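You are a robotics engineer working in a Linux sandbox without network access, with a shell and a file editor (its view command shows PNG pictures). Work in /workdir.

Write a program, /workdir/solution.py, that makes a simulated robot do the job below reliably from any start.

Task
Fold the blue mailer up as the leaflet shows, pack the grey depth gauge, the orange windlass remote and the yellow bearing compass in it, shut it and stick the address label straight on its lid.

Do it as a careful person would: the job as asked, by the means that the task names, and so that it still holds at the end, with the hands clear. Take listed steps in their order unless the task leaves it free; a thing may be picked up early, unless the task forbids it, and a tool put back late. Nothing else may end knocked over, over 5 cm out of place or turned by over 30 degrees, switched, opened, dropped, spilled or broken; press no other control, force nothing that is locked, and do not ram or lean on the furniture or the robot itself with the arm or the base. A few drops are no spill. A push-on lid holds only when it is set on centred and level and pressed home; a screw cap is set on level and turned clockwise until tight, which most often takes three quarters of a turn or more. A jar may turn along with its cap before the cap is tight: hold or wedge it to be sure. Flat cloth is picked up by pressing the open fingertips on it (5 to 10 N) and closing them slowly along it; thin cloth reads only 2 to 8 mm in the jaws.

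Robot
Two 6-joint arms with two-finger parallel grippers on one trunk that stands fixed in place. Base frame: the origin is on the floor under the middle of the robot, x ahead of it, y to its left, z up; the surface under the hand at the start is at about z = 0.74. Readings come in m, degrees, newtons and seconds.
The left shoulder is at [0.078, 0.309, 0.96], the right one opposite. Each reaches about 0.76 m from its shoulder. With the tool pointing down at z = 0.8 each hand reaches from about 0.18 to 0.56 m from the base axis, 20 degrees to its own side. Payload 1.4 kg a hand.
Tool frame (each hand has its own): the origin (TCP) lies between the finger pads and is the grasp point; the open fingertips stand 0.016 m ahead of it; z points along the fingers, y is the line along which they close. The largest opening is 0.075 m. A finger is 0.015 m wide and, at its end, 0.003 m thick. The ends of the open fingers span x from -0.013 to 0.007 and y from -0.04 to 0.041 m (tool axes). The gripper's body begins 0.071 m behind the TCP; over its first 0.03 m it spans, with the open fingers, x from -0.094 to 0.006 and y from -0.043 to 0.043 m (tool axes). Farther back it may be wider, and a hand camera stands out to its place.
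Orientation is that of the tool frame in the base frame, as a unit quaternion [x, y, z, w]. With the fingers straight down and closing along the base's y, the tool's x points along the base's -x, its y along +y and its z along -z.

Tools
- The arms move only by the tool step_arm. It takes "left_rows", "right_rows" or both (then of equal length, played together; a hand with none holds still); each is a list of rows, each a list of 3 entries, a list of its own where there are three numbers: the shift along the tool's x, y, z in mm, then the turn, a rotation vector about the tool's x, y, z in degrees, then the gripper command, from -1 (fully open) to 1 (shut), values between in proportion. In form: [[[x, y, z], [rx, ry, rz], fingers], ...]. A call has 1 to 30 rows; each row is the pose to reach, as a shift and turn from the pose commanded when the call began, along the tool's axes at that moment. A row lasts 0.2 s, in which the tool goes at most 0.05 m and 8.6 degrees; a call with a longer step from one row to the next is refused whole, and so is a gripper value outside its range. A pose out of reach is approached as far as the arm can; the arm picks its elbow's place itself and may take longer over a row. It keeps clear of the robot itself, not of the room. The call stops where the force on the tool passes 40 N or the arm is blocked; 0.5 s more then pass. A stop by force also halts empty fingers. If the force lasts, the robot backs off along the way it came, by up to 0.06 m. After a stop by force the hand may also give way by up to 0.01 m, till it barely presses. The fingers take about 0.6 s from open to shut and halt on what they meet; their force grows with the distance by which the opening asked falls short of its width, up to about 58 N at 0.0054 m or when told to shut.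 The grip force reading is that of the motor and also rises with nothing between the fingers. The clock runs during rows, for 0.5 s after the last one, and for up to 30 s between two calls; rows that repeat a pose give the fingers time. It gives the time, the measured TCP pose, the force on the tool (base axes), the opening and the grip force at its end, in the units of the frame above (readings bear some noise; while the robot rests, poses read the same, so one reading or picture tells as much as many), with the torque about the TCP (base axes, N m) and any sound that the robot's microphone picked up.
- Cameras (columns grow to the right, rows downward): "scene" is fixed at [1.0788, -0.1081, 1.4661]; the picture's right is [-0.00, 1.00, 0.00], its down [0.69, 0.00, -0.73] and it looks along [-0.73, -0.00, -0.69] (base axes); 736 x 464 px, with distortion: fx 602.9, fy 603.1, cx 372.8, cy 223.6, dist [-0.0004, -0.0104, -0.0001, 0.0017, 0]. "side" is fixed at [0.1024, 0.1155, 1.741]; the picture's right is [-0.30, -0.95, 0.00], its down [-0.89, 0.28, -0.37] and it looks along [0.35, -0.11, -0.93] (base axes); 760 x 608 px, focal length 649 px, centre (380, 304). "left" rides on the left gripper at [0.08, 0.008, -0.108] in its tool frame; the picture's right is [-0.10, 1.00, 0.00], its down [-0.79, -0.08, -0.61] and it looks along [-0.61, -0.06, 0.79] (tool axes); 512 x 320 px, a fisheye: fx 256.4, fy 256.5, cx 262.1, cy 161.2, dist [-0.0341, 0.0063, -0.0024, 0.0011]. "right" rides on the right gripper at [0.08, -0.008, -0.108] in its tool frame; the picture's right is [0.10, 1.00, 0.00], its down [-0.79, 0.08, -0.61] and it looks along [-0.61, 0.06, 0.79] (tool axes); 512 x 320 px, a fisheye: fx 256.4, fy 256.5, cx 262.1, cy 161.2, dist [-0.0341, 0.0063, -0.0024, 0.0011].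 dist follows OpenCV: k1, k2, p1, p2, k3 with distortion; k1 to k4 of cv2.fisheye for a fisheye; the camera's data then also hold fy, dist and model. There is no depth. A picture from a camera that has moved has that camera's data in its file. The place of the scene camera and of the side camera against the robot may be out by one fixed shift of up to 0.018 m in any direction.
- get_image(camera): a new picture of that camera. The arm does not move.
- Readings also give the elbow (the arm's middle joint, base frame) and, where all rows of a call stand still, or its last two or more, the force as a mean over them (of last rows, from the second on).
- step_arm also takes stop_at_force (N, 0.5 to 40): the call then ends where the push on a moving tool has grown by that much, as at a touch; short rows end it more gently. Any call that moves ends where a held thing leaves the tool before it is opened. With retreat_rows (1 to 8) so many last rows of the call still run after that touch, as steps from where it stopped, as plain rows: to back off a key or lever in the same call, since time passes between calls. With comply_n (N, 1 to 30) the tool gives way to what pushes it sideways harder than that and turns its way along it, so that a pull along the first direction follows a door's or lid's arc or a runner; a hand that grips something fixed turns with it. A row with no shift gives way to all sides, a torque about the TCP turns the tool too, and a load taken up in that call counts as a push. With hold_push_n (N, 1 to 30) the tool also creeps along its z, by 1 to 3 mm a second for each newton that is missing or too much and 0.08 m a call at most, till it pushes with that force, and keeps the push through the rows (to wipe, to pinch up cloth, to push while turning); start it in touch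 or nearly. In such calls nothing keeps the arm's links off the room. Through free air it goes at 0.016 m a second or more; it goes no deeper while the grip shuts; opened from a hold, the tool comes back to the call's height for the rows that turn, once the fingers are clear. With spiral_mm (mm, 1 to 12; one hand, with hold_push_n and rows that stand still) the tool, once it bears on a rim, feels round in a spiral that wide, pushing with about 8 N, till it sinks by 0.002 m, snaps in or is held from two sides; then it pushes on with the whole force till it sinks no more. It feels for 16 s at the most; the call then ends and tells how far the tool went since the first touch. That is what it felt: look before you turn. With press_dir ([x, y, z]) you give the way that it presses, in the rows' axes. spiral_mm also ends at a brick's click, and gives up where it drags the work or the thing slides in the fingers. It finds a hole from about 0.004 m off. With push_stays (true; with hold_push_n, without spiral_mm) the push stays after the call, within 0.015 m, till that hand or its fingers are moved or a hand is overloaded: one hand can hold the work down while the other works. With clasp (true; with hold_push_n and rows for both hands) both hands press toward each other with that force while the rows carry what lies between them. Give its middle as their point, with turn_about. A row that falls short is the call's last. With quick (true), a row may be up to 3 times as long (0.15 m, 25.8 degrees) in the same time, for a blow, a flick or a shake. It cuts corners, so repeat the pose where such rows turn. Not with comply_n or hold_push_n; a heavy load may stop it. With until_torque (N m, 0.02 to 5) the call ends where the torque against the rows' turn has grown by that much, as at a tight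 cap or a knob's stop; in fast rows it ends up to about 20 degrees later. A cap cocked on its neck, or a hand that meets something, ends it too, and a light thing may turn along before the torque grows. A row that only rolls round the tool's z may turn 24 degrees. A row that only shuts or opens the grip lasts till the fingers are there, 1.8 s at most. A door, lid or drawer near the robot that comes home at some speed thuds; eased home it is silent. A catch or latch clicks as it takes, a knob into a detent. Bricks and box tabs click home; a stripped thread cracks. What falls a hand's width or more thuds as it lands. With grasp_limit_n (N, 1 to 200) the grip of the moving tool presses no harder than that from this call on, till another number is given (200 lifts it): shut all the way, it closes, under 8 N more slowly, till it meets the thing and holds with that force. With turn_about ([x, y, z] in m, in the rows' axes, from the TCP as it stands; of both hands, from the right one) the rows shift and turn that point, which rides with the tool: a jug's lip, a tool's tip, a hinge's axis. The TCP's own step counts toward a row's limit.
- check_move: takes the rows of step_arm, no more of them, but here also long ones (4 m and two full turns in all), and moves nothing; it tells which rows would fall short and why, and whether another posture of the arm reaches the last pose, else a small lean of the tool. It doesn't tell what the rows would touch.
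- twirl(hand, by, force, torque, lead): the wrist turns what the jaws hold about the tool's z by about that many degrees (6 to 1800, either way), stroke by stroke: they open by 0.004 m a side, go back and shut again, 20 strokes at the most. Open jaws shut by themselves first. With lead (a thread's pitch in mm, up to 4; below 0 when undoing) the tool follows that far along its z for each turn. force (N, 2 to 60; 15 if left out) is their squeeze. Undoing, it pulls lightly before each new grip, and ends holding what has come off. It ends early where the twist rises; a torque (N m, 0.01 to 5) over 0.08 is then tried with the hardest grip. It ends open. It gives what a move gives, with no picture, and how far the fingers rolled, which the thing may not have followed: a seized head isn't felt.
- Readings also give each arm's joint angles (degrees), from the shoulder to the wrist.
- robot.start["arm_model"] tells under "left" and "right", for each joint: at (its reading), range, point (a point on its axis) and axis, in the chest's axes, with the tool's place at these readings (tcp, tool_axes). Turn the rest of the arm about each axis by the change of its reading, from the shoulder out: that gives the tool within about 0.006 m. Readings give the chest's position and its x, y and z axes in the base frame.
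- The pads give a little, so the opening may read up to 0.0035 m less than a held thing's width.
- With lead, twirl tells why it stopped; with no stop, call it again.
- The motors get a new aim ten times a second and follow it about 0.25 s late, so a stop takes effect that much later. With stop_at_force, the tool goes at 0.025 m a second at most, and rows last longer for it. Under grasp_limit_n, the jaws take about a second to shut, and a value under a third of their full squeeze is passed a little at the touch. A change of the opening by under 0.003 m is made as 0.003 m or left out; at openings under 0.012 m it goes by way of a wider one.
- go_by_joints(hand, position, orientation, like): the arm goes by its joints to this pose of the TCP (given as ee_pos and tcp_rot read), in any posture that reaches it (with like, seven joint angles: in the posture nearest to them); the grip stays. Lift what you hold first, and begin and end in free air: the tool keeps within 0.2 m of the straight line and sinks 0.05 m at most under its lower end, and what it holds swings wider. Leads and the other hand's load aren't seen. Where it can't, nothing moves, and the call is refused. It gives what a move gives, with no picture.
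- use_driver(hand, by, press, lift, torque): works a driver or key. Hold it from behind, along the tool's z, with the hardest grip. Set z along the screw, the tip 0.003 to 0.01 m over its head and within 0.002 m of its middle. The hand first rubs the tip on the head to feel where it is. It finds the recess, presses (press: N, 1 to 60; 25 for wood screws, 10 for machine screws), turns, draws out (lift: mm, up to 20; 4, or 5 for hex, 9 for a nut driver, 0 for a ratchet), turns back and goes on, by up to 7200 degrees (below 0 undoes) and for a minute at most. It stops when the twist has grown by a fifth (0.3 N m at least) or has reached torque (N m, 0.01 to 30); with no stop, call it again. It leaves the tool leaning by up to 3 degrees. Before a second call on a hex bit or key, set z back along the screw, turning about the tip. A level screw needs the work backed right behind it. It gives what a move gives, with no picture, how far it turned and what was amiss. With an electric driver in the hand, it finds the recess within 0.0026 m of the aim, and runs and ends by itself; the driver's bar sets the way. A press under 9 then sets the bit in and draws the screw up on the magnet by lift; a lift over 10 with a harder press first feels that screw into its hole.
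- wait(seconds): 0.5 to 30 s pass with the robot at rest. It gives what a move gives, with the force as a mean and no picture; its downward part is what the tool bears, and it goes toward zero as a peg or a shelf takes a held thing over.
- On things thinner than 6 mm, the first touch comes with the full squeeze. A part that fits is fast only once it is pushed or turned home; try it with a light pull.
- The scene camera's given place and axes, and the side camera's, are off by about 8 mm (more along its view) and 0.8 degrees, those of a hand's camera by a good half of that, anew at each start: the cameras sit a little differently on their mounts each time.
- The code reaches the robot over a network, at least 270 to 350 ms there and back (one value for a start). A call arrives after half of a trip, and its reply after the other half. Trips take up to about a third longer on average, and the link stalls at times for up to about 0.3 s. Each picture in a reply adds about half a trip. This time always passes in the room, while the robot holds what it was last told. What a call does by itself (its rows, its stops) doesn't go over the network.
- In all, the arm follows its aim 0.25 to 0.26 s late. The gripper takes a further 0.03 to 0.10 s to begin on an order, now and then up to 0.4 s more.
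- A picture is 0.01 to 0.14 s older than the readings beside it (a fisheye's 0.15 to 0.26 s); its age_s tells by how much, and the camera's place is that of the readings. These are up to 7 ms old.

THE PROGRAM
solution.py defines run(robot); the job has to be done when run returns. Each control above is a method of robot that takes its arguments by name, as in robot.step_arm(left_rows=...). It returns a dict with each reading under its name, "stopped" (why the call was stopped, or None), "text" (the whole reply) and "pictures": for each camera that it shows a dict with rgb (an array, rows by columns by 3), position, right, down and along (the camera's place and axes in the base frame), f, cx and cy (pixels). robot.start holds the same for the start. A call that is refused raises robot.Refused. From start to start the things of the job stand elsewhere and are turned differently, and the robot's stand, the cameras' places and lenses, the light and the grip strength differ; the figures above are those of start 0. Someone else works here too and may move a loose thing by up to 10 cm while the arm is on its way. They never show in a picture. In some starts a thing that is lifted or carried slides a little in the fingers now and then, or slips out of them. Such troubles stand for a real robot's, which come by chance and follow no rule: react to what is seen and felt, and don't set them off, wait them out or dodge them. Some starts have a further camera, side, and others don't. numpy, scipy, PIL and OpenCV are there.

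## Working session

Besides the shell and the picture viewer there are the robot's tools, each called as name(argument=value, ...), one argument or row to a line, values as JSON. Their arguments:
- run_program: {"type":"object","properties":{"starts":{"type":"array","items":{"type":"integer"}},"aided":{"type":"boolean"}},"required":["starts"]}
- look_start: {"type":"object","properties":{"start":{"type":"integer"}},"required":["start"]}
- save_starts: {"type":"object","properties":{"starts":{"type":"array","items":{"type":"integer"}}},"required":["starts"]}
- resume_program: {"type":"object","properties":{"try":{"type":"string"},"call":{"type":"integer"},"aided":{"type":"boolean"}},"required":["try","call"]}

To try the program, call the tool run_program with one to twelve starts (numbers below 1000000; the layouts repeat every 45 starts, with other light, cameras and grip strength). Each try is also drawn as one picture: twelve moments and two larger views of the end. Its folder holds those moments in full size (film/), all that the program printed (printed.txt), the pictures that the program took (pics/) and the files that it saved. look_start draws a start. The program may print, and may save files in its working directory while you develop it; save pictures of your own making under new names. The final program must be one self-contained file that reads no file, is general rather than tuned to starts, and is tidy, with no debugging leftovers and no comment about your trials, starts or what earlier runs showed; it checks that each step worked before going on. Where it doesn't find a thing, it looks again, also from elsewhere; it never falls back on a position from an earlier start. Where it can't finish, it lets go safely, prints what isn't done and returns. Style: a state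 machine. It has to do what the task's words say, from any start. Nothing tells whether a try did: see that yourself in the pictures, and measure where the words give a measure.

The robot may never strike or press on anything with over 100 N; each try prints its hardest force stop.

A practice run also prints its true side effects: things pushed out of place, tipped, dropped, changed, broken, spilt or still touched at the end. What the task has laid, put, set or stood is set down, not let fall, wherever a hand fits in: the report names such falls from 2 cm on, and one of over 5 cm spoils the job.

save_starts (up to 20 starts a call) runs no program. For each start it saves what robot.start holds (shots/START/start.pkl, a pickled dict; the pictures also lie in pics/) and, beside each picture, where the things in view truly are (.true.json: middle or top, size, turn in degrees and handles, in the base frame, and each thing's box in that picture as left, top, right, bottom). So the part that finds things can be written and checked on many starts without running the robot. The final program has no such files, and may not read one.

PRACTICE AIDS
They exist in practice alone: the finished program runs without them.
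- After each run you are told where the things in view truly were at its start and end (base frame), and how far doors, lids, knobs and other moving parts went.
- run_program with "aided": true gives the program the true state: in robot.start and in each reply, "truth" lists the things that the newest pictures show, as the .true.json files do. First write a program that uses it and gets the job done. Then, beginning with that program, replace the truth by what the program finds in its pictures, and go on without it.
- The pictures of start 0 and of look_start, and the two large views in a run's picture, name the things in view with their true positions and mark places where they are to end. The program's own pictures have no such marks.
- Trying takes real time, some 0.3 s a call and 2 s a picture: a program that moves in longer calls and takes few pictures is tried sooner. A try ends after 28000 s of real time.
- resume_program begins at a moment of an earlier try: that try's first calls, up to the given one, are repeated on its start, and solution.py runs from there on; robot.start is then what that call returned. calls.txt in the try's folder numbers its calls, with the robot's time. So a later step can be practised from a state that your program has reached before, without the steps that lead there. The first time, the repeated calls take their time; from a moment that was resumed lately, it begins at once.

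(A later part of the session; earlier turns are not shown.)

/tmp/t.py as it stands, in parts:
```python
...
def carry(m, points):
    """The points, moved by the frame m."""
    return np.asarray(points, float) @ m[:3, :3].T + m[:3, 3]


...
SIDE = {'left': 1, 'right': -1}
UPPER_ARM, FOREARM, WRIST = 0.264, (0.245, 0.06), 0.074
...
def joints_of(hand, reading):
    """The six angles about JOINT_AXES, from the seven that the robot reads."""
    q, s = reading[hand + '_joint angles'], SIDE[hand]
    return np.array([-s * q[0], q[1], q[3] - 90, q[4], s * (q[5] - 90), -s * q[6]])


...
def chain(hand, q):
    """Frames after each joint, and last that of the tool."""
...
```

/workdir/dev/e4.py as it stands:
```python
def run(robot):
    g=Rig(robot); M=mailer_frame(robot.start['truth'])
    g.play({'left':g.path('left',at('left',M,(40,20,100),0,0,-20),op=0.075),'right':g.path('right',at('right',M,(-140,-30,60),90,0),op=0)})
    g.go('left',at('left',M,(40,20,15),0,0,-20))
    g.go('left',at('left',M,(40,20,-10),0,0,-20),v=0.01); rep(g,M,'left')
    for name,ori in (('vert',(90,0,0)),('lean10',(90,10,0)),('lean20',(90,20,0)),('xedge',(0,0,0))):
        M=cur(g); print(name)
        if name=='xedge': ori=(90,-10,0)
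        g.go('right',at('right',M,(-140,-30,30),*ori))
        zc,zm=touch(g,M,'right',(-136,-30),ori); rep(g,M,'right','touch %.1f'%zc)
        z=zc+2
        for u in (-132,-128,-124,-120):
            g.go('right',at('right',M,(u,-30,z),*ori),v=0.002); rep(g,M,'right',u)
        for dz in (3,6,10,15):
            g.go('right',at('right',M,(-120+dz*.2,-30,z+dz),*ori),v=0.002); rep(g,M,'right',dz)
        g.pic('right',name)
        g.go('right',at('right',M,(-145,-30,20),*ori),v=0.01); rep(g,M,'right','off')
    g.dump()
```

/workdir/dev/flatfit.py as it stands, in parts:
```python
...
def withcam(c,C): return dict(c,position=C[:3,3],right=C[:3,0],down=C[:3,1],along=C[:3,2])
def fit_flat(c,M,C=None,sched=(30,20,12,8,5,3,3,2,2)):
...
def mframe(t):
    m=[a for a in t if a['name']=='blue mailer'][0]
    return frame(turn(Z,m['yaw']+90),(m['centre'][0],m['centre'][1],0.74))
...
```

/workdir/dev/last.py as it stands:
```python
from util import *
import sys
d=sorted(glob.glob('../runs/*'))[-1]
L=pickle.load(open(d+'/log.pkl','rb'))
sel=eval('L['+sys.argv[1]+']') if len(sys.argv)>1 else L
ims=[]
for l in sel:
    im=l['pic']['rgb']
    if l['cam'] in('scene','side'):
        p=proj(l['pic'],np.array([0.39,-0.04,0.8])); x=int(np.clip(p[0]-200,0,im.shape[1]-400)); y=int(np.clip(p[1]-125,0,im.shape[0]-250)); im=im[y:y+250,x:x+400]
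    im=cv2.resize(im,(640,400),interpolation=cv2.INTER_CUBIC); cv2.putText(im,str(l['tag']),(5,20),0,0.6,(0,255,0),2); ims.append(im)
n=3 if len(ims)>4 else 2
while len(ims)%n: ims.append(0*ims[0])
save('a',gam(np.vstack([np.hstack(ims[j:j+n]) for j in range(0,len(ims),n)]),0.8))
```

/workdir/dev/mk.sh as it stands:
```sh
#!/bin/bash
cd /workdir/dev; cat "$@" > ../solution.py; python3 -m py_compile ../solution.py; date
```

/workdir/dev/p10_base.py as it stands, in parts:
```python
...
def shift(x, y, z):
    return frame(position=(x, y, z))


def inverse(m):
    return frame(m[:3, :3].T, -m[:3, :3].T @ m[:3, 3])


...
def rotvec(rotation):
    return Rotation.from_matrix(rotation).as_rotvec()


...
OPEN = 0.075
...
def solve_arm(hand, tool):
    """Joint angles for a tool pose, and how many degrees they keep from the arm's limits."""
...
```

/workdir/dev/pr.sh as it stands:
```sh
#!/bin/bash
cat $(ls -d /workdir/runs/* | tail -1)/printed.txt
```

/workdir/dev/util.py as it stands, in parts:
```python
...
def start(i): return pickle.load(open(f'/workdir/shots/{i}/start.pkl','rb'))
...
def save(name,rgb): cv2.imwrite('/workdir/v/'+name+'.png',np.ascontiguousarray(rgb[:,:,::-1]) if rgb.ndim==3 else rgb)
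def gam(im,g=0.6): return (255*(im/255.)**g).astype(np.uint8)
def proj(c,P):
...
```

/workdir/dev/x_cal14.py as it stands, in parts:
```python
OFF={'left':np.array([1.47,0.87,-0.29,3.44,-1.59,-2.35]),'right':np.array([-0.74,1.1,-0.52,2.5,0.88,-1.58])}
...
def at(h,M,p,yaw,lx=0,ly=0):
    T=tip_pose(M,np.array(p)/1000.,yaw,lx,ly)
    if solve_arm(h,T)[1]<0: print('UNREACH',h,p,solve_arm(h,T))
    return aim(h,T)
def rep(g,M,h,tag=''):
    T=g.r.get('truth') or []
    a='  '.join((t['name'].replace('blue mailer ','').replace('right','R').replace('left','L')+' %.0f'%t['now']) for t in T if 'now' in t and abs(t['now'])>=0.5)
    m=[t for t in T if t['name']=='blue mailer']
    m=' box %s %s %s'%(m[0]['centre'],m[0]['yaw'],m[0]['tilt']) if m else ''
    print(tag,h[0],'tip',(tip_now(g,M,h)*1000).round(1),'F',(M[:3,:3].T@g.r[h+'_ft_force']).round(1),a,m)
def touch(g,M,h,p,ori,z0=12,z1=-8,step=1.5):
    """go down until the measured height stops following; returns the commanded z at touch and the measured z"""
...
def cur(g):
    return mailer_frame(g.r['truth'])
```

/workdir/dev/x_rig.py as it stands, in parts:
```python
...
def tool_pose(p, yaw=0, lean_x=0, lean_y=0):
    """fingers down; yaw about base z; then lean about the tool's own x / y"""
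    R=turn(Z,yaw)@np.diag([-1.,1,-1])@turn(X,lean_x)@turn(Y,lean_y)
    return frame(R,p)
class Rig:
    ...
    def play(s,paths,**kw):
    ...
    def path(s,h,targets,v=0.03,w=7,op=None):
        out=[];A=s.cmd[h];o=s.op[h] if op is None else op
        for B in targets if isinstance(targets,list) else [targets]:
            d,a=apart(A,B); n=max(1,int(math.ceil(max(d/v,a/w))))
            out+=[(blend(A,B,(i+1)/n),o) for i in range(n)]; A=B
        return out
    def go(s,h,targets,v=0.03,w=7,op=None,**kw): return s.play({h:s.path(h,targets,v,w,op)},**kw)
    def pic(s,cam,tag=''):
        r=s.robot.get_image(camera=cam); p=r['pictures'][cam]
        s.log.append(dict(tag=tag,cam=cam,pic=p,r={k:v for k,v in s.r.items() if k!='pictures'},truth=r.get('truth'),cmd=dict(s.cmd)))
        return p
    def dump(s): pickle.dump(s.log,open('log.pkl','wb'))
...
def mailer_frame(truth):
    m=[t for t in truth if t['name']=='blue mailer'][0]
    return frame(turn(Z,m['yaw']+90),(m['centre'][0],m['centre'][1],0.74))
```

```bash
cd /workdir/dev; ./pr.sh | head -24; python3 last.py
```

```text
STOP None ['left hand out of reach, approached as far as the arm can: row 17 (row 17: the arm would meet the other arm; short by 0.03 m and 1.0 degrees)', "left joints allow a turn about the tool's z of: [90.0, 0.0]", "right joints allow a turn about the tool's z of: [180.0, -60.0]"]
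 l tip [ 20.1 104.9  14.1] F [0.3 0.5 0.5]   box [0.394, -0.033, 0.741] -76.0 0
vert
touch 0.0 r tip [-136.   -29.3    4.6] F [-0.3 -0.8  5. ]   box [0.394, -0.033, 0.742] -76.0 0
-132 r tip [-133.8  -31.2    4.9] F [-1.7 -1.1  2.2]   box [0.394, -0.033, 0.742] -76.0 0
-128 r tip [-132.2  -30.8    4.4] F [-1.8  1.8  3.1]   box [0.394, -0.033, 0.742] -76.0 0
-124 r tip [-128.8  -31.3    4.6] F [ 0.3 -0.1  0.7]   box [0.395, -0.033, 0.742] -76.0 0
-120 r tip [-124.6  -31.7    4.6] F [-0.6 -0.3  1.5]   box [0.397, -0.033, 0.742] -76.0 0
3 r tip [-122.6  -30.9    5.7] F [-0.6 -0.5 -0.4]   box [0.397, -0.033, 0.742] -76.0 0
6 r tip [-121.4  -30.3    6.7] F [ 1.1  0.7 -0.7]   box [0.397, -0.033, 0.742] -76.0 0
10 r tip [-120.   -30.6    9.2] F [ 0.1 -0.   0.4]   box [0.397, -0.033, 0.742] -76.0 0
15 r tip [-119.1  -30.7   14.3] F [-0.6  0.2 -2.1]   box [0.397, -0.033, 0.742] -76.0 0
off r tip [-145.9  -31.3   19.4] F [ 0.7  0.1 -0.1]   box [0.397, -0.033, 0.742] -76.0 0
lean10
touch 0.0 r tip [-135.6  -28.8    4.9] F [-0.8 -0.9  7.5]   box [0.397, -0.033, 0.742] -76.0 0
-132 r tip [-134.6  -29.4    5.1] F [-1.3 -0.4  2. ]   box [0.397, -0.033, 0.742] -76.0 0
-128 r tip [-132.3  -30.3    5. ] F [-3.3 -1.   5.3]   box [0.399, -0.033, 0.742] -75.0 0
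-124 r tip [-129.3  -30.9    5.4] F [-1.2  0.2  2.8]   box [0.401, -0.032, 0.742] -75.0 0
-120 r tip [-125.4  -31.9    5.3] F [-1.6 -0.7  1.2]   box [0.404, -0.032, 0.742] -75.0 0
3 r tip [-123.4  -32.2    5.9] F [-0.  -0.1 -0.3]   box [0.404, -0.032, 0.742] -75.0 0
6 r tip [-120.6  -30.6    7.3] F [-0.5  0.1  0.5]   box [0.404, -0.032, 0.742] -75.0 0
10 r tip [-120.9  -30.6    9.3] F [ 0.1 -0.3 -0.1]   box [0.404, -0.032, 0.742] -75.0 0
15 r tip [-119.   -30.2   13.5] F [-0.8  0.7  0.3]   box [0.404, -0.032, 0.742] -75.0 0
off r tip [-146.4  -30.2   19.1] F [ 1.2  0.2 -0.7]   box [0.404, -0.032, 0.742] -75.0 0
```

```bash
cd /workdir/dev; cat > p15_body.py <<'E'


def row_of_balls(a, b, radius, count):
    return [(*p, radius) for p in np.linspace(a, b, count)]


def finger_balls():
    """One finger as balls (x, y, z, radius) in the tool frame, its inner face at y = 0."""
    balls = []
    for z, half in ((0.014, 0.002), (0.009, 0.0022), (0.002, 0.0026), (-0.007, 0.0032), (-0.018, 0.0045),
                    (-0.03, 0.007), (-0.044, 0.01), (-0.058, 0.012)):
        heel = -0.006 - (0.016 - z) if z > -0.04 else -0.075 if z > -0.05 else -0.094
        balls += row_of_balls((0.007 - half, half, z), (heel + 1.4 * half, half, z), half,
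                              2 + int((0.007 - heel) / 0.022))
    return np.array(balls)


FINGER = finger_balls()
PALM = np.array(
    [(x, y, -0.078, 0.014) for x in (-0.082, -0.056, -0.032, -0.006) for y in (-0.031, 0, 0.031)]
    + row_of_balls((-0.044, 0, -0.105), (-0.044, 0, -0.175), 0.032, 4)
    + [(-0.083, 0, -0.102, 0.018), (0.088, 0, -0.117, 0.022)]
    + row_of_balls((0, 0, -0.125), (0.06, 0, -0.118), 0.01, 4))
ARM = ((1, np.array(row_of_balls((0, 0, 0), (0, 0, UPPER_ARM), 0.045, 6))),
       (2, np.array(row_of_balls((0.04, 0, 0.055), (0.245, 0, 0.06), 0.042, 6))),
       (3, np.array([(0.074, 0, 0.05, 0.038), (0.03, 0, 0.04, 0.036)])))


def moved_balls(m, balls):
    return np.c_[carry(m, balls[:, :3]), balls[:, 3]]


def hand_balls(opening):
    finger = FINGER + (0, opening / 2, 0, 0)
    return np.vstack([finger, finger * (1, -1, 1, 1), PALM])


def arm_balls(hand, q, opening):
    """The hand and the arm as balls in the base frame; the fingers come first."""
    frames = chain(hand, q)
    return np.vstack([moved_balls(frames[-1], hand_balls(opening))] + [moved_balls(frames[k], b) for k, b in ARM])


def ball_gap(a, b):
    d = np.linalg.norm(a[:, None, :3] - b[None, :, :3], axis=2)
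    return float((d - a[:, None, 3] - b[None, :, 3]).min())
E
cat > ov.py <<'E'
from flatfit import *
exec(open('p15_body.py').read()); exec(open('x_cal14.py').read())
print(len(FINGER),len(PALM))
L=pickle.load(open('../runs/006_start14/log.pkl','rb')); M=mframe(L[0]['truth'])
ims=[]
for l in [L[7],L[8],L[1],L[11]]:
    c=l['pic']; C=fit_flat(c,M)[0]; c=withcam(c,C); S=3
    im=gam(cv2.resize(c['rgb'],None,fx=S,fy=S,interpolation=cv2.INTER_CUBIC),0.6); ps=[]
    for h in SIDE:
        for b in arm_balls(h,joints_of(h,l['r'])+OFF[h],l['r'][h+'_opening']):
            p=(proj(c,b[:3])+0.5)*S; r=b[3]*c['f']/((b[:3]-c['position'])@c['along'])*S
            cv2.circle(im,(int(p[0]),int(p[1])),int(r),(0,255,0),1)
    p=(proj(c,np.array([0.33,-0.05,0.98]))*S).astype(int); im=np.pad(im,((600,600),(600,600),(0,0)))
    ims.append(im[p[1]+600-330:p[1]+600+330,p[0]+600-480:p[0]+600+480])
save('a',np.vstack([np.hstack(ims[:2]),np.hstack(ims[2:])]))
E
python3 ov.py
```

```text
29 22
```

View /workdir/v/a.png

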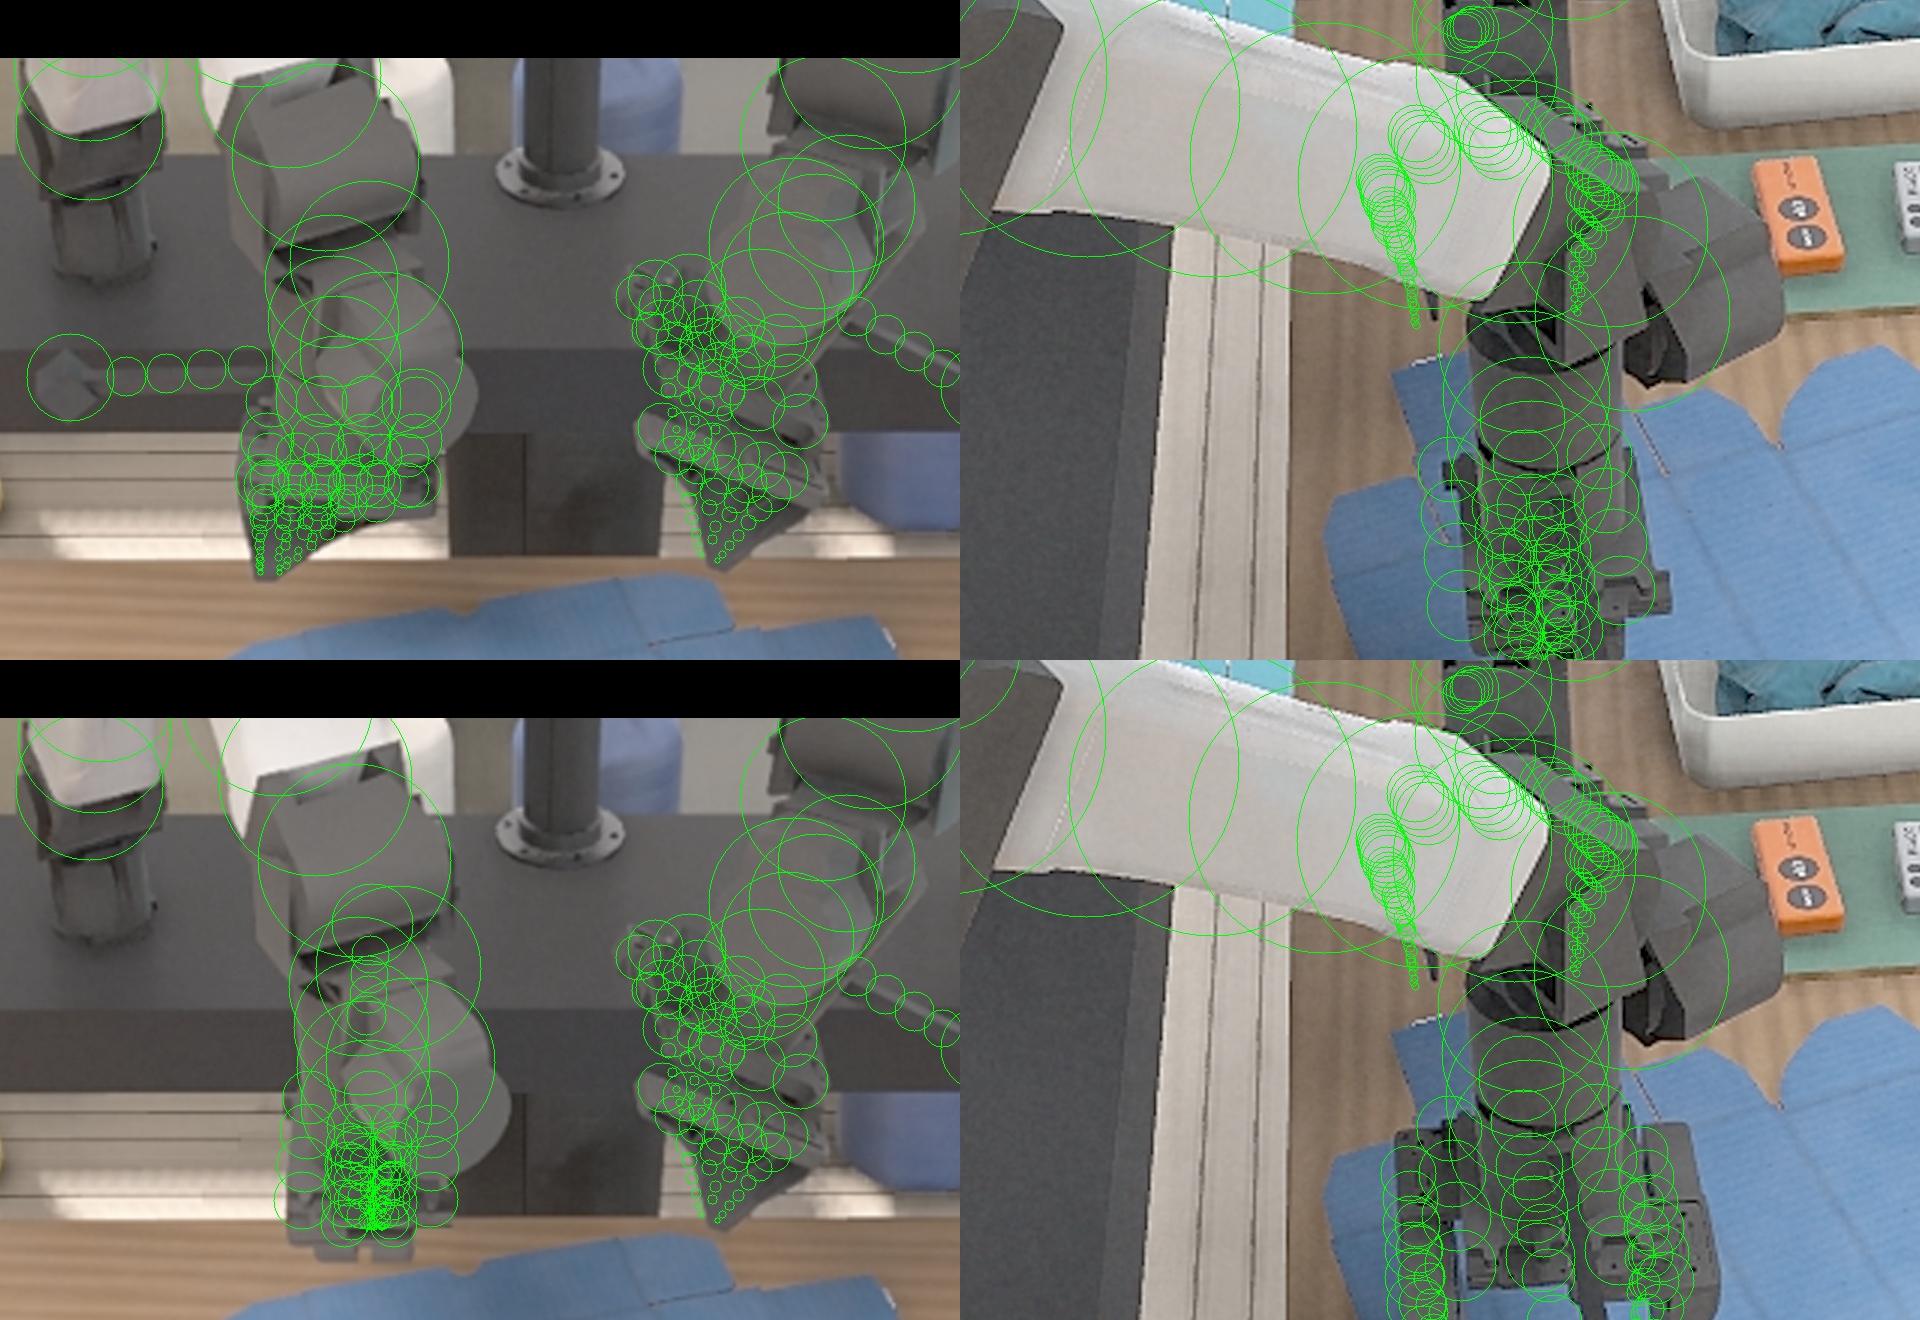

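```bash
cd /workdir/dev; python3 - <<'E'
s=open('p15_body.py').read()
s=s.replace("(2, np.array(row_of_balls((0.04, 0, 0.055), (0.245, 0, 0.06), 0.042, 6))),","(2, np.array(row_of_balls((0.04, 0, 0.055), (0.21, 0, 0.06), 0.042, 5) + [(0.245, 0, 0.06, 0.048)])),")
s=s.replace("[(0.074, 0, 0.05, 0.038), (0.03, 0, 0.04, 0.036)]","[(0.074, 0, 0.06, 0.04), (0.035, 0, 0.05, 0.036)]")
open('p15_body.py','w').write(s)
E
cat > e5.py <<'E'
def gap2(Tl,Tr,ol,orr):
    a=arm_balls('left',solve_arm('left',Tl)[0],ol); b=arm_balls('right',solve_arm('right',Tr)[0],orr)
    d=np.linalg.norm(a[:,None,:3]-b[None,:,:3],axis=2)-a[:,None,3]-b[None,:,3]
    i,j=np.unravel_index(d.argmin(),d.shape); return d.min(),i,j
def row(cmd,T,o):
    D=inverse(cmd)@T; return [(D[:3,3]*1000).tolist(),np.degrees(rotvec(D[:3,:3])).tolist(),1-2*o/OPEN]
def run(robot):
    import re
    g=Rig(robot); M=mailer_frame(robot.start['truth']); rng=np.random.default_rng(0)
    g.play({h:g.path(h,tool_pose((0.35,SIDE[h]*0.25,0.9)),op=0) for h in SIDE})
    n=0; out=[]
    while n<40:
        T={h:tool_pose((rng.uniform(.3,.42),SIDE[h]*0.2,rng.uniform(.8,.85)),-SIDE[h]*rng.uniform(-30,130),rng.uniform(-40,40),rng.uniform(-40,10)) for h in SIDE}
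        seq=[]
        for d in np.arange(0,0.25,0.001):
            P={h:shift(0,-SIDE[h]*d,0)@T[h] for h in SIDE}
            if min(solve_arm(h,P[h])[1] for h in SIDE)<3: break
            gp=gap2(P['left'],P['right'],0,0)
            if not seq and gp[0]<0.07: break
            if not seq or gp[0]<min(0.05,seq[-1][1][0]-0.002): seq.append((P,gp))
            if gp[0]<-0.01 or len(seq)==30: break
        if not seq or seq[-1][1][0]>0.005: continue
        n+=1
        r=robot.check_move(**{h+'_rows':[row(g.cmd[h],P[h],0) for P,_ in seq] for h in SIDE})
        m=re.search(r'row (\d+):',r['text'])
        if m: k=int(m.group(1))-1; out.append((round(seq[k][1][0]*1000),int(seq[k][1][1]),int(seq[k][1][2]),'meet' in r['text']))
        else: out.append((round(seq[-1][1][0]*1000),int(seq[-1][1][1]),int(seq[-1][1][2]),'free'))
    print(sorted(out,key=lambda a:a[0]))
    H=(-90,0,-25)
    g.play({'left':g.path('left',at('left',M,(10,50,100),*H),op=0.075),'right':g.path('right',at('right',M,(-140,-30,60),90,0),op=0)})
    g.go('left',at('left',M,(10,50,15),*H))
    g.go('left',at('left',M,(10,50,-12),*H),v=0.01); rep(g,M,'left')
    for name,ori in (('vert',(90,0,0)),('lean10',(90,10,0)),('lean20',(90,20,0))):
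        M=cur(g); print(name)
        g.go('right',at('right',M,(-140,-30,30),*ori))
        zc,zm=touch(g,M,'right',(-134,-30),ori); rep(g,M,'right','touch %.1f'%zc)
        z=zc+1
        for u in (-128,-124,-120,-116):
            g.go('right',at('right',M,(u,-30,z),*ori),v=0.002); rep(g,M,'right',u)
        for dz in (3,6,10,15):
            g.go('right',at('right',M,(-116+dz*.2,-30,z+dz),*ori),v=0.002); rep(g,M,'right',dz)
        g.pic('right',name)
        g.go('right',at('right',M,(-145,-30,20),*ori),v=0.01); rep(g,M,'right','off')
    g.dump()
E
./mk.sh p10_base.py p15_body.py x_rig.py x_cal14.py e5.py
```

```text
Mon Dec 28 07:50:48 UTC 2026
```

run_program(
  starts=[14],
  aided=true,
)

```text
start 14: the program ran to its end; ended at 96 s after 104 calls; force stops 1, the hardest at 40 N; side effects: ml box is still touched; picture: runs/009_start14/film.png
truly, at the start (base frame, m): blue mailer middle [0.394, -0.033, 0.741], turned -76.0 degrees; grey depth gauge middle [0.628, 0.269, 0.758], turned -97.0 degrees; blue mailer inside top [0.397, -0.032, 0.743], turned -76.0 degrees; orange windlass remote middle [0.538, 0.275, 0.758], turned -90.0 degrees; yellow bearing compass middle [0.454, 0.281, 0.758], turned -94.0 degrees; address label middle [0.533, -0.335, 0.815], turned -53.0 degrees; blue mailer front wall middle [0.302, -0.057, 0.741], turned to 0.0 degrees (shut 90.0, open 0.0); blue mailer right front ear middle [0.334, -0.18, 0.741], turned to -0.0 degrees (shut 90.0, open 0.0); blue mailer right outer wall middle [0.427, -0.166, 0.741], turned to 0.0 degrees (shut 90.0, open 0.0); blue mailer right wall top middle [0.436, -0.202, 0.741], turned to 0.0 degrees (shut 90.0, open 0.0); blue mailer right inner wall middle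 [0.445, -0.237, 0.741], turned to 0.0 degrees (shut 90.0, open 0.0); blue mailer left front ear middle [0.271, 0.067, 0.741], turned to -0.0 degrees (shut 90.0, open 0.0); blue mailer right back ear middle [0.516, -0.134, 0.741], turned to 0.0 degrees (shut 90.0, open 0.0); blue mailer back wall middle [0.486, -0.01, 0.741], turned to -0.0 degrees (shut 90.0, open 0.0); blue mailer left outer wall middle [0.36, 0.099, 0.741], turned to 0.0 degrees (shut 90.0, open 0.0); blue mailer left wall top middle [0.351, 0.135, 0.741], turned to 0.0 degrees (shut 90.0, open 0.0)
truly, at the end (base frame, m): blue mailer middle [0.401, -0.034, 0.742], turned -74.0 degrees; grey depth gauge middle [0.628, 0.269, 0.758], turned -97.0 degrees; blue mailer inside top [0.404, -0.033, 0.743], turned -74.0 degrees; orange windlass remote middle [0.538, 0.275, 0.758], turned -90.0 degrees; yellow bearing compass middle [0.454, 0.281, 0.758], turned -94.0 degrees; address label middle [0.533, -0.335, 0.815], turned -53.0 degrees; blue mailer front wall middle [0.309, -0.059, 0.742], turned to -0.0 degrees (shut 90.0, open 0.0); blue mailer left outer wall middle [0.364, 0.098, 0.742], turned to -0.0 degrees (shut 90.0, open 0.0); blue mailer back wall middle [0.492, -0.008, 0.741], turned to 0.0 degrees (shut 90.0, open 0.0); blue mailer left back ear middle [0.457, 0.114, 0.742], turned to 0.0 degrees (shut 90.0, open 0.0); blue mailer right front ear middle [0.345, -0.182, 0.742], turned to 0.0 degrees (shut 90.0, open 0.0); blue mailer left wall top middle [0.354, 0.134, 0.742], turned to -0.0 degrees (shut 90.0, open 0.0); blue mailer left front ear middle [0.276, 0.064, 0.742], turned to 0.0 degrees (shut 90.0, open 0.0); blue mailer left inner wall middle [0.344, 0.169, 0.742], turned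 to -0.0 degrees (shut 90.0, open 0.0); blue mailer lid middle [0.582, 0.017, 0.742], turned to 0.0 degrees (shut 90.0, open 0.0); blue mailer left lid wing middle [0.551, 0.13, 0.742], turned to 0.0 degrees (shut 90.0, open 0.0)
truly, parts that move: blue mailer front wall turns from 90 (shut) to 0 (open) degrees: 0 at the start, 0 to 0 on the way, -0 at the end; blue mailer right front ear turns from 90 (shut) to 0 (open) degrees: -0 at the start, -0 to -0 on the way, 0 at the end; blue mailer right outer wall turns from 90 (shut) to 0 (open) degrees: 0 at the start, 0 to 0 on the way, -0 at the end; blue mailer right wall top turns from 90 (shut) to 0 (open) degrees: 0 at the start, 0 to 0 on the way, 0 at the end; blue mailer right inner wall turns from 90 (shut) to 0 (open) degrees: 0 at the start, 0 to 0 on the way, 0 at the end; blue mailer left front ear turns from 90 (shut) to 0 (open) degrees: -0 at the start, -0 to -0 on the way, 0 at the end; blue mailer right back ear turns from 90 (shut) to 0 (open) degrees: 0 at the start, 0 to 0 on the way, 0 at the end; blue mailer back wall turns from 90 (shut) to 0 (open) degrees: -0 at the start, -0 to -0 on the way, 0 at the end
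3]   box [0.394, -0.033, 0.741] -76.0 0
lean10
touch -1.5 r tip [-150.3  -29.9    1.5] F [-7.5  0.5 22. ]   box [0.394, -0.034, 0.741] -76.0 0
-128 r tip [-149.9  -30.5    1.5] F [-8.5  1.2 23. ]   box [0.394, -0.034, 0.741] -76.0 0
-124 r tip [-149.9  -31.1    1.3] F [-9.5  1.6 23.1]   box [0.394, -0.034, 0.741] -76.0 0
-120 r tip [-149.5  -31.3    1.5] F [-8.4  2.6 23.7]   box [0.394, -0.034, 0.741] -76.0 0
-116 r tip [-149.2  -31.5    1.5] F [-9.4  1.9 24.1]   box [0.394, -0.034, 0.741] -76.0 0
3 r tip [-149.3  -31.6    1.6] F [-7.9  3.2 20.4]   box [0.394, -0.034, 0.741] -76.0 0
6 r tip [-149.1  -31.7    1.7] F [-7.4  1.8 18.1]   box [0.394, -0.034, 0.741] -76.0 0
10 r tip [-149.   -31.7    2.1] F [-6.8  1.8 13.9]   box [0.394, -0.034, 0.741] -76.0 0
15 r tip [-149.   -31.7    2.4] F [-6.5  2.1 10.1]   box [0.394, -0.034, 0.741] -76.0 0
off r tip [-158.7  -30.5    3.4] F [ 1.  -0.6 -0.9]   box [0.394, -0.034, 0.741] -76.0 0
lean20
STOP None ["right hand out of reach, approached as far as the arm can: row 2 (row 2: the arm would meet the robot's body; short by 0.003 m and 3.0 degrees)", "right joints allow a turn about the tool's z of: [40.0, 0.0]"]
STOP stopped in row 1 (right hand): the force on the tool passed its limit at 40 N (the readings are from after the stop); the commanded pose is now the measured one ["right joints allow a turn about the tool's z of: [40.0, 0.0]", 'stops so far: 1, the hardest at 40 N', 'stopped in row 1 (right hand): the force on the tool passed its limit at 40 N (the readings are from after the stop); the commanded pose is now the measured one']
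touch 1.5 r tip [-138.2  -31.7    3.6] F [-3.4  0.2  6.6]   box [0.394, -0.034, 0.742] -76.0 0
-128 r tip [-137.8  -32.2    3.7] F [-3.9  0.7  7.7]   box [0.394, -0.034, 0.742] -76.0 0
-124 r tip [-137.4  -32.5    3.6] F [-6.6 -0.2 11.1]   box [0.394, -0.034, 0.742] -76.0 0
-120 r tip [-137.   -32.8    3.3] F [-8.4  1.1 12. ]   box [0.394, -0.034, 0.742] -76.0 0
-116 r tip [-136.8  -33.1    3.3] F [-8.1  1.7 11.4]   box [0.394, -0.034, 0.742] -76.0 0
3 r tip [-136.5  -33.5    3.3] F [-8.2  1.7  8.8]   box [0.394, -0.034, 0.742] -76.0 0
6 r tip [-136.4  -33.5    3.6] F [-6.4  0.6  6. ]   box [0.394, -0.034, 0.742] -76.0 0
10 r tip [-123.   -31.1    7.6] F [-1.1 -0.   0. ]   box [0.401, -0.034, 0.742] -74.0 0
15 r tip [-119.6  -29.9   11.5] F [-0.2  0.8 -0.5]   box [0.401, -0.034, 0.742] -74.0 0
off r tip [-148.8  -32.2   14.8] F [ 1.4  0.7 -0.7]   box [0.401, -0.034, 0.742] -74.0 0
```

```bash
cd /workdir/dev; ./pr.sh | head -18; python3 last.py
```

```text
[(-12, 60, 28, 'free'), (-12, 58, 92, 'free'), (-12, 61, 92, 'free'), (-11, 75, 59, 'free'), (-11, 93, 92, 'free'), (-11, 60, 60, 'free'), (-11, 60, 66, 'free'), (-11, 63, 60, 'free'), (-11, 60, 63, 'free'), (-11, 92, 92, 'free'), (-11, 59, 75, 'free'), (-11, 92, 92, 'free'), (-10, 58, 51, 'free'), (-10, 60, 26, 'free'), (-10, 92, 73, 'free'), (-10, 75, 58, 'free'), (-10, 92, 75, 'free'), (-10, 92, 92, 'free'), (-10, 60, 69, 'free'), (-10, 92, 93, 'free'), (-10, 92, 92, 'free'), (-10, 93, 92, 'free'), (-9, 92, 60, 'free'), (-9, 61, 28, 'free'), (-9, 75, 92, 'free'), (-9, 92, 92, 'free'), (-9, 58, 58, 'free'), (-9, 75, 64, 'free'), (-9, 92, 92, 'free'), (-9, 58, 69, 'free'), (-9, 75, 74, 'free'), (-9, 92, 92, 'free'), (-9, 69, 75, 'free'), (-9, 92, 92, 'free'), (-9, 92, 92, 'free'), (-8, 18, 60, 'free'), (-8, 92, 92,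 'free'), (-8, 92, 60, 'free'), (4, 92, 92, True), (50, 58, 92, True)]
 l tip [11.3 49.2  4.7] F [-2.3  2.4  8.5]   box [0.394, -0.033, 0.741] -76.0 0
vert
touch 0.0 r tip [-133.2  -29.7    4.6] F [ 1.2 -0.7  2.6]   box [0.394, -0.033, 0.741] -76.0 0
-128 r tip [-131.6  -30.8    4.4] F [-2.   1.   2.3]   box [0.394, -0.033, 0.741] -76.0 0
-124 r tip [-129.4  -31.1    4.5] F [-1.2 -0.1  3.4]   box [0.394, -0.033, 0.741] -76.0 0
STOP None ['right hand out of reach, approached as far as the arm can: row 3 (row 3: the arm would meet the other arm; short by 0.004 m and 0.0 degrees)', "right joints allow a turn about the tool's z of: [0.0, -60.0]"]
-120 r tip [-129.4  -31.1    4.5] F [-2.2  0.4  2.9]   box [0.394, -0.033, 0.741] -76.0 0
STOP None ['right hand out of reach, approached as far as the arm can: row 2 (row 2: the arm would meet the other arm; short by 0.003 m and 0.0 degrees)', "right joints allow a turn about the tool's z of: [0.0, -60.0]"]
-116 r tip [-129.4  -31.1    4.5] F [-2.1  0.5  2.9]   box [0.394, -0.033, 0.741] -76.0 0
STOP None ['right hand out of reach, approached as far as the arm can: row 2 (row 2: the arm would meet the other arm; short by 0.003 m and 0.0 degrees)', "right joints allow a turn about the tool's z of: [0.0, -60.0]"]
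3 r tip [-129.4  -31.1    4.5] F [-1.9 -0.6  3. ]   box [0.394, -0.033, 0.741] -76.0 0
6 r tip [-129.4  -31.1    4.5] F [-1.9 -1.2  3.2]   box [0.394, -0.033, 0.741] -76.0 0
STOP None ['right hand out of reach, approached as far as the arm can: row 2 (row 2: the arm would meet the other arm; short by 0.003 m and 0.0 degrees)', "right joints allow a turn about the tool's z of: [0.0, -60.0]"]
10 r tip [-129.4  -31.1    4.5] F [-1.8 -0.2  2.8]   box [0.394, -0.033, 0.741] -76.0 0
STOP None ['right hand out of reach, approached as far as the arm can: row 2 (row 2: the arm would meet the other arm; short by 0.004 m and 0.0 degrees)', "right joints allow a turn about the tool's z of: [0.0, -60.0]"]
15 r tip [-129.4  -31.1    4.5] F [-1.2 -0.4  2.9]   box [0.394, -0.033, 0.741] -76.0 0
off r tip [-154.9  -30.3    3.4] F [-0.1  0.2 -1.3]   box [0.394, -0.033, 0.741] -76.0 0
```

```bash
cd /workdir/dev; cat > e6.py <<'E'
def gap2(Tl,Tr,ol,orr):
    a=arm_balls('left',solve_arm('left',Tl)[0],ol); b=arm_balls('right',solve_arm('right',Tr)[0],orr)
    d=np.linalg.norm(a[:,None,:3]-b[None,:,:3],axis=2)-a[:,None,3]-b[None,:,3]
    i,j=np.unravel_index(d.argmin(),d.shape); return d.min(),i,j
def row(cmd,T,o):
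    D=inverse(cmd)@T; return [(D[:3,3]*1000).tolist(),np.degrees(rotvec(D[:3,:3])).tolist(),1-2*o/OPEN]
def run(robot):
    import re
    g=Rig(robot); rng=np.random.default_rng(0)
    g.play({h:g.path(h,tool_pose((0.35,SIDE[h]*0.3,0.9)),op=0) for h in SIDE})
    out=[]; data=[]
    def ask(seq):
        r=robot.check_move(right_rows=[row(g.cmd['right'],P,0) for P in seq])
        m=re.search(r'row (\d+): ([^;]*)',r['text'])
        return (int(m.group(1))-1,m.group(2)) if m else (len(seq)-1,'free')
    for ori,op in (((-90,0,-25),0),((-90,0,-25),0.075),((-45,20,-35),0),((0,-35,0),0),((-130,0,0),0.03)):
        Tl=tool_pose((0.38,0.03,0.82),*ori); g.go('left',Tl,op=op); n=0
        while n<20:
            T=tool_pose((rng.uniform(.28,.48),-0.28,rng.uniform(.78,.88)),rng.uniform(-30,130),rng.uniform(-40,40),rng.uniform(-40,10))
            seq=[]
            for d in np.arange(0,0.35,0.002):
                P=shift(0,d,0)@T
                if solve_arm('right',P)[1]<3: break
                gp=gap2(Tl,P,op,0)
                if not seq and gp[0]<0.08: break
                if not seq or gp[0]<min(0.06,seq[-1][1][0]-0.0015): seq.append((P,gp))
                if gp[0]<-0.01 or len(seq)==30: break
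            if not seq or seq[-1][1][0]>0.005: continue
            n+=1; k,why=ask([s[0] for s in seq])
            out.append((round(seq[k][1][0]*1000),int(seq[k][1][1]),int(seq[k][1][2]),why[-5:])); data.append(('arm',Tl,op,seq[k][0],why,k))
    print(sorted(out,key=lambda a:a[0]))
    g.go('left',tool_pose((0.35,0.35,0.95)))
    n=0
    while n<80:
        T=tool_pose((0.36,rng.uniform(-.45,.05),rng.uniform(.755,.86)),rng.uniform(-60,150),rng.uniform(-45,45),rng.uniform(-45,20))
        seq=[shift(-d,0,0)@T for d in np.arange(0,0.21,0.007)]
        if min(solve_arm('right',P)[1] for P in seq)<2: continue
        n+=1; k,why=ask(seq); data.append(('body',seq[k],why,k))
    pickle.dump(data,open('keep.pkl','wb'))
E
./mk.sh p10_base.py p15_body.py x_rig.py e6.py
python3 - <<'E'
from util import *
ims=[]
for i in (3,15,1,4):
    im=gam(start(i)['pictures']['scene']['rgb'],0.6); c=start(i)['pictures']['scene']
    im=np.ascontiguousarray(im)
    for z in (0.82,0.87):
        P=np.array([(x,y,z) for x,y in ((-0.1,-0.4),(0.16,-0.4),(0.16,0.4),(-0.1,0.4))])
        cv2.polylines(im,[proj(c,P).astype(np.int32)],True,(0,255,0) if z>0.85 else (255,0,0))
    ims.append(im)
save('a',np.vstack([np.hstack(ims[:2]),np.hstack(ims[2:])]))
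E
```

```text
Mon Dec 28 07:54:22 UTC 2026
```

run_program(
  starts=[14],
)

```text
start 14: the program ran to its end; ended at 91 s after 187 calls; force stops 0; side effects: none; picture: runs/010_start14/film.png
truly, at the start (base frame, m): blue mailer middle [0.394, -0.033, 0.741], turned -76.0 degrees; grey depth gauge middle [0.628, 0.269, 0.758], turned -97.0 degrees; blue mailer inside top [0.397, -0.032, 0.743], turned -76.0 degrees; orange windlass remote middle [0.538, 0.275, 0.758], turned -90.0 degrees; yellow bearing compass middle [0.454, 0.281, 0.758], turned -94.0 degrees; address label middle [0.533, -0.335, 0.815], turned -53.0 degrees; blue mailer front wall middle [0.302, -0.057, 0.741], turned to 0.0 degrees (shut 90.0, open 0.0); blue mailer right front ear middle [0.334, -0.18, 0.741], turned to -0.0 degrees (shut 90.0, open 0.0); blue mailer right outer wall middle [0.427, -0.166, 0.741], turned to 0.0 degrees (shut 90.0, open 0.0); blue mailer right wall top middle [0.436, -0.202, 0.741], turned to 0.0 degrees (shut 90.0, open 0.0); blue mailer right inner wall middle [0.445, -0.237, 0.741], turned to 0.0 degrees (shut 90.0, open 0.0); blue mailer left front ear middle [0.271, 0.067, 0.741], turned to -0.0 degrees (shut 90.0, open 0.0); blue mailer right back ear middle [0.516, -0.134, 0.741], turned to 0.0 degrees (shut 90.0, open 0.0); blue mailer back wall middle [0.486, -0.01, 0.741], turned to -0.0 degrees (shut 90.0, open 0.0); blue mailer left outer wall middle [0.36, 0.099, 0.741], turned to 0.0 degrees (shut 90.0, open 0.0); blue mailer left wall top middle [0.351, 0.135, 0.741], turned to 0.0 degrees (shut 90.0, open 0.0)
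truly, at the end (base frame, m): blue mailer middle [0.394, -0.033, 0.741], turned -76.0 degrees; grey depth gauge middle [0.628, 0.269, 0.758], turned -97.0 degrees; blue mailer inside top [0.397, -0.032, 0.743], turned -76.0 degrees; orange windlass remote middle [0.538, 0.275, 0.758], turned -90.0 degrees; yellow bearing compass middle [0.454, 0.281, 0.758], turned -94.0 degrees; address label middle [0.533, -0.335, 0.815], turned -53.0 degrees; blue mailer right inner wall middle [0.445, -0.237, 0.741], turned to 0.0 degrees (shut 90.0, open 0.0); blue mailer right front ear middle [0.334, -0.18, 0.741], turned to -0.0 degrees (shut 90.0, open 0.0); blue mailer right wall top middle [0.436, -0.202, 0.741], turned to 0.0 degrees (shut 90.0, open 0.0); blue mailer right outer wall middle [0.427, -0.166, 0.741], turned to 0.0 degrees (shut 90.0, open 0.0); instrument board middle [0.543, 0.275, 0.744], turned -94.0 degrees; label feeder middle [0.563, -0.313, 0.777], turned -53.0 degrees; blue mailer left inner wall middle [0.342, 0.17, 0.741], turned to 0.0 degrees (shut 90.0, open 0.0); blue mailer left wall top middle [0.351, 0.135, 0.741], turned to 0.0 degrees (shut 90.0, open 0.0); blue mailer right back ear middle [0.516, -0.134, 0.741], turned to 0.0 degrees (shut 90.0, open 0.0); blue mailer front wall middle [0.302, -0.057, 0.741], turned to 0.0 degrees (shut 90.0, open 0.0)
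truly, parts that move: blue mailer front wall turns from 90 (shut) to 0 (open) degrees: 0 at the start, 0 to 0 on the way, 0 at the end; blue mailer right front ear turns from 90 (shut) to 0 (open) degrees: -0 at the start, -0 to -0 on the way, -0 at the end; blue mailer right outer wall turns from 90 (shut) to 0 (open) degrees: 0 at the start, 0 to 0 on the way, 0 at the end; blue mailer right wall top turns from 90 (shut) to 0 (open) degrees: 0 at the start, 0 to 0 on the way, 0 at the end; blue mailer right inner wall turns from 90 (shut) to 0 (open) degrees: 0 at the start, 0 to 0 on the way, 0 at the end; blue mailer left front ear turns from 90 (shut) to 0 (open) degrees: -0 at the start, -0 to -0 on the way, -0 at the end; blue mailer right back ear turns from 90 (shut) to 0 (open) degrees: 0 at the start, 0 to 0 on the way, 0 at the end; blue mailer back wall turns from 90 (shut) to 0 (open) degrees: -0 at the start, -0 to -0 on the way, -0 at the end
STOP None ['left hand out of reach, approached as far as the arm can: row 11 (row 11: joint 4 at its end (1 is at the shoulder); short by 0.001 m and 3.0 degrees)', "left joints allow a turn about the tool's z of: [0.0, -70.0]"]
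[(-5, 92, 92, 'free'), (-4, 91, 92, 'free'), (-4, 92, 92, 'free'), (-4, 93, 92, 'free'), (-4, 92, 92, 'free'), (-4, 92, 71, 'free'), (-3, 92, 92, 'r arm'), (-3, 92, 92, 'free'), (-3, 67, 51, 'r arm'), (-3, 93, 92, 'free'), (-3, 92, 92, 'free'), (-2, 28, 66, 'free'), (-2, 93, 92, 'free'), (-2, 92, 92, 'free'), (-1, 74, 92, 'free'), (-1, 92, 92, 'free'), (-1, 60, 92, 'r arm'), (-1, 92, 92, 'r arm'), (-1, 92, 92, 'r arm'), (-1, 92, 92, 'free'), (-1, 92, 92, 'free'), (-1, 93, 89, 'free'), (0, 67, 74, 'free'), (0, 92, 92, 'free'), (0, 93, 92, 'free'), (1, 92, 92, 'free'), (1, 92, 92, 'free'), (1, 77, 28, 'free'), (1, 75, 92, 'free'), (1, 92, 92, 'free'), (1, 92, 92, 'free'), (1, 91, 89, 'free'), (2, 92, 92, 'r arm'), (2, 58, 92, 'free'), (2, 60, 92, 'free'), (2, 57, 58, 'free'), (2, 92, 92, 'r arm'), (2, 67, 17, 'free'), (2, 61, 50, 'free'), (2, 92, 92, 'free'), (2, 89, 92, 'free'), (2, 92, 93, 'free'), (3, 60, 60, 'free'), (3, 28, 28, 'free'), (3, 91, 92, 'r arm'), (3, 28, 74, 'free'), (3, 59, 60, 'free'), (3, 59, 57, 'free'), (3, 60, 63, 'free'), (3, 92, 92, 'free'), (3, 51, 69, 'free'), (3, 28, 18, 'free'), (3, 73, 92, 'free'), (3, 75, 59, 'free'), (3, 93, 60, 'free'), (3, 92, 92, 'free'), (4, 92, 92, 'free'), (4, 64, 64, 'free'), (4, 57, 75, 'free'), (4, 57, 60, 'free'), (4, 74, 92, 'free'), (4, 28, 57, 'free'), (4, 57, 59, 'free'), (4, 59, 92, 'r arm'), (4, 28, 63, 'r arm'), (4, 60, 69, 'free'), (4, 58, 69, 'free'), (4, 61, 60, 'free'), (4, 64, 60, 'free'), (4, 74, 92, 'free'), (4, 91, 92, 'free'), (4, 58, 59, 'free'), (4, 92, 91, 'r arm'), (4, 90, 92, 'free'), (4, 91, 92, 'free'), (4, 93, 60, 'free'), (4, 92, 60, 'free'), (4, 91, 92, 'free'), (4, 92, 72, 'free'), (4, 92, 92, 'free'), (4, 92, 71, 'free'), (4, 74, 75, 'free'), (4, 92, 92, 'free'), (4, 60, 58, 'free'), (5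, 28, 60, 'free'), (5, 57, 75, 'free'), (5, 58, 66, 'free'), (5, 59, 75, 'free'), (5, 57, 60, 'free'), (5, 28, 60, 'free'), (5, 57, 69, 'free'), (5, 58, 66, 'free'), (5, 57, 74, 'free'), (5, 58, 69, 'free'), (5, 58, 60, 'free'), (5, 92, 58, 'free'), (5, 92, 63, 'free'), (5, 88, 92, 'free'), (5, 92, 74, 'free'), (5, 92, 72, 'free')]
```

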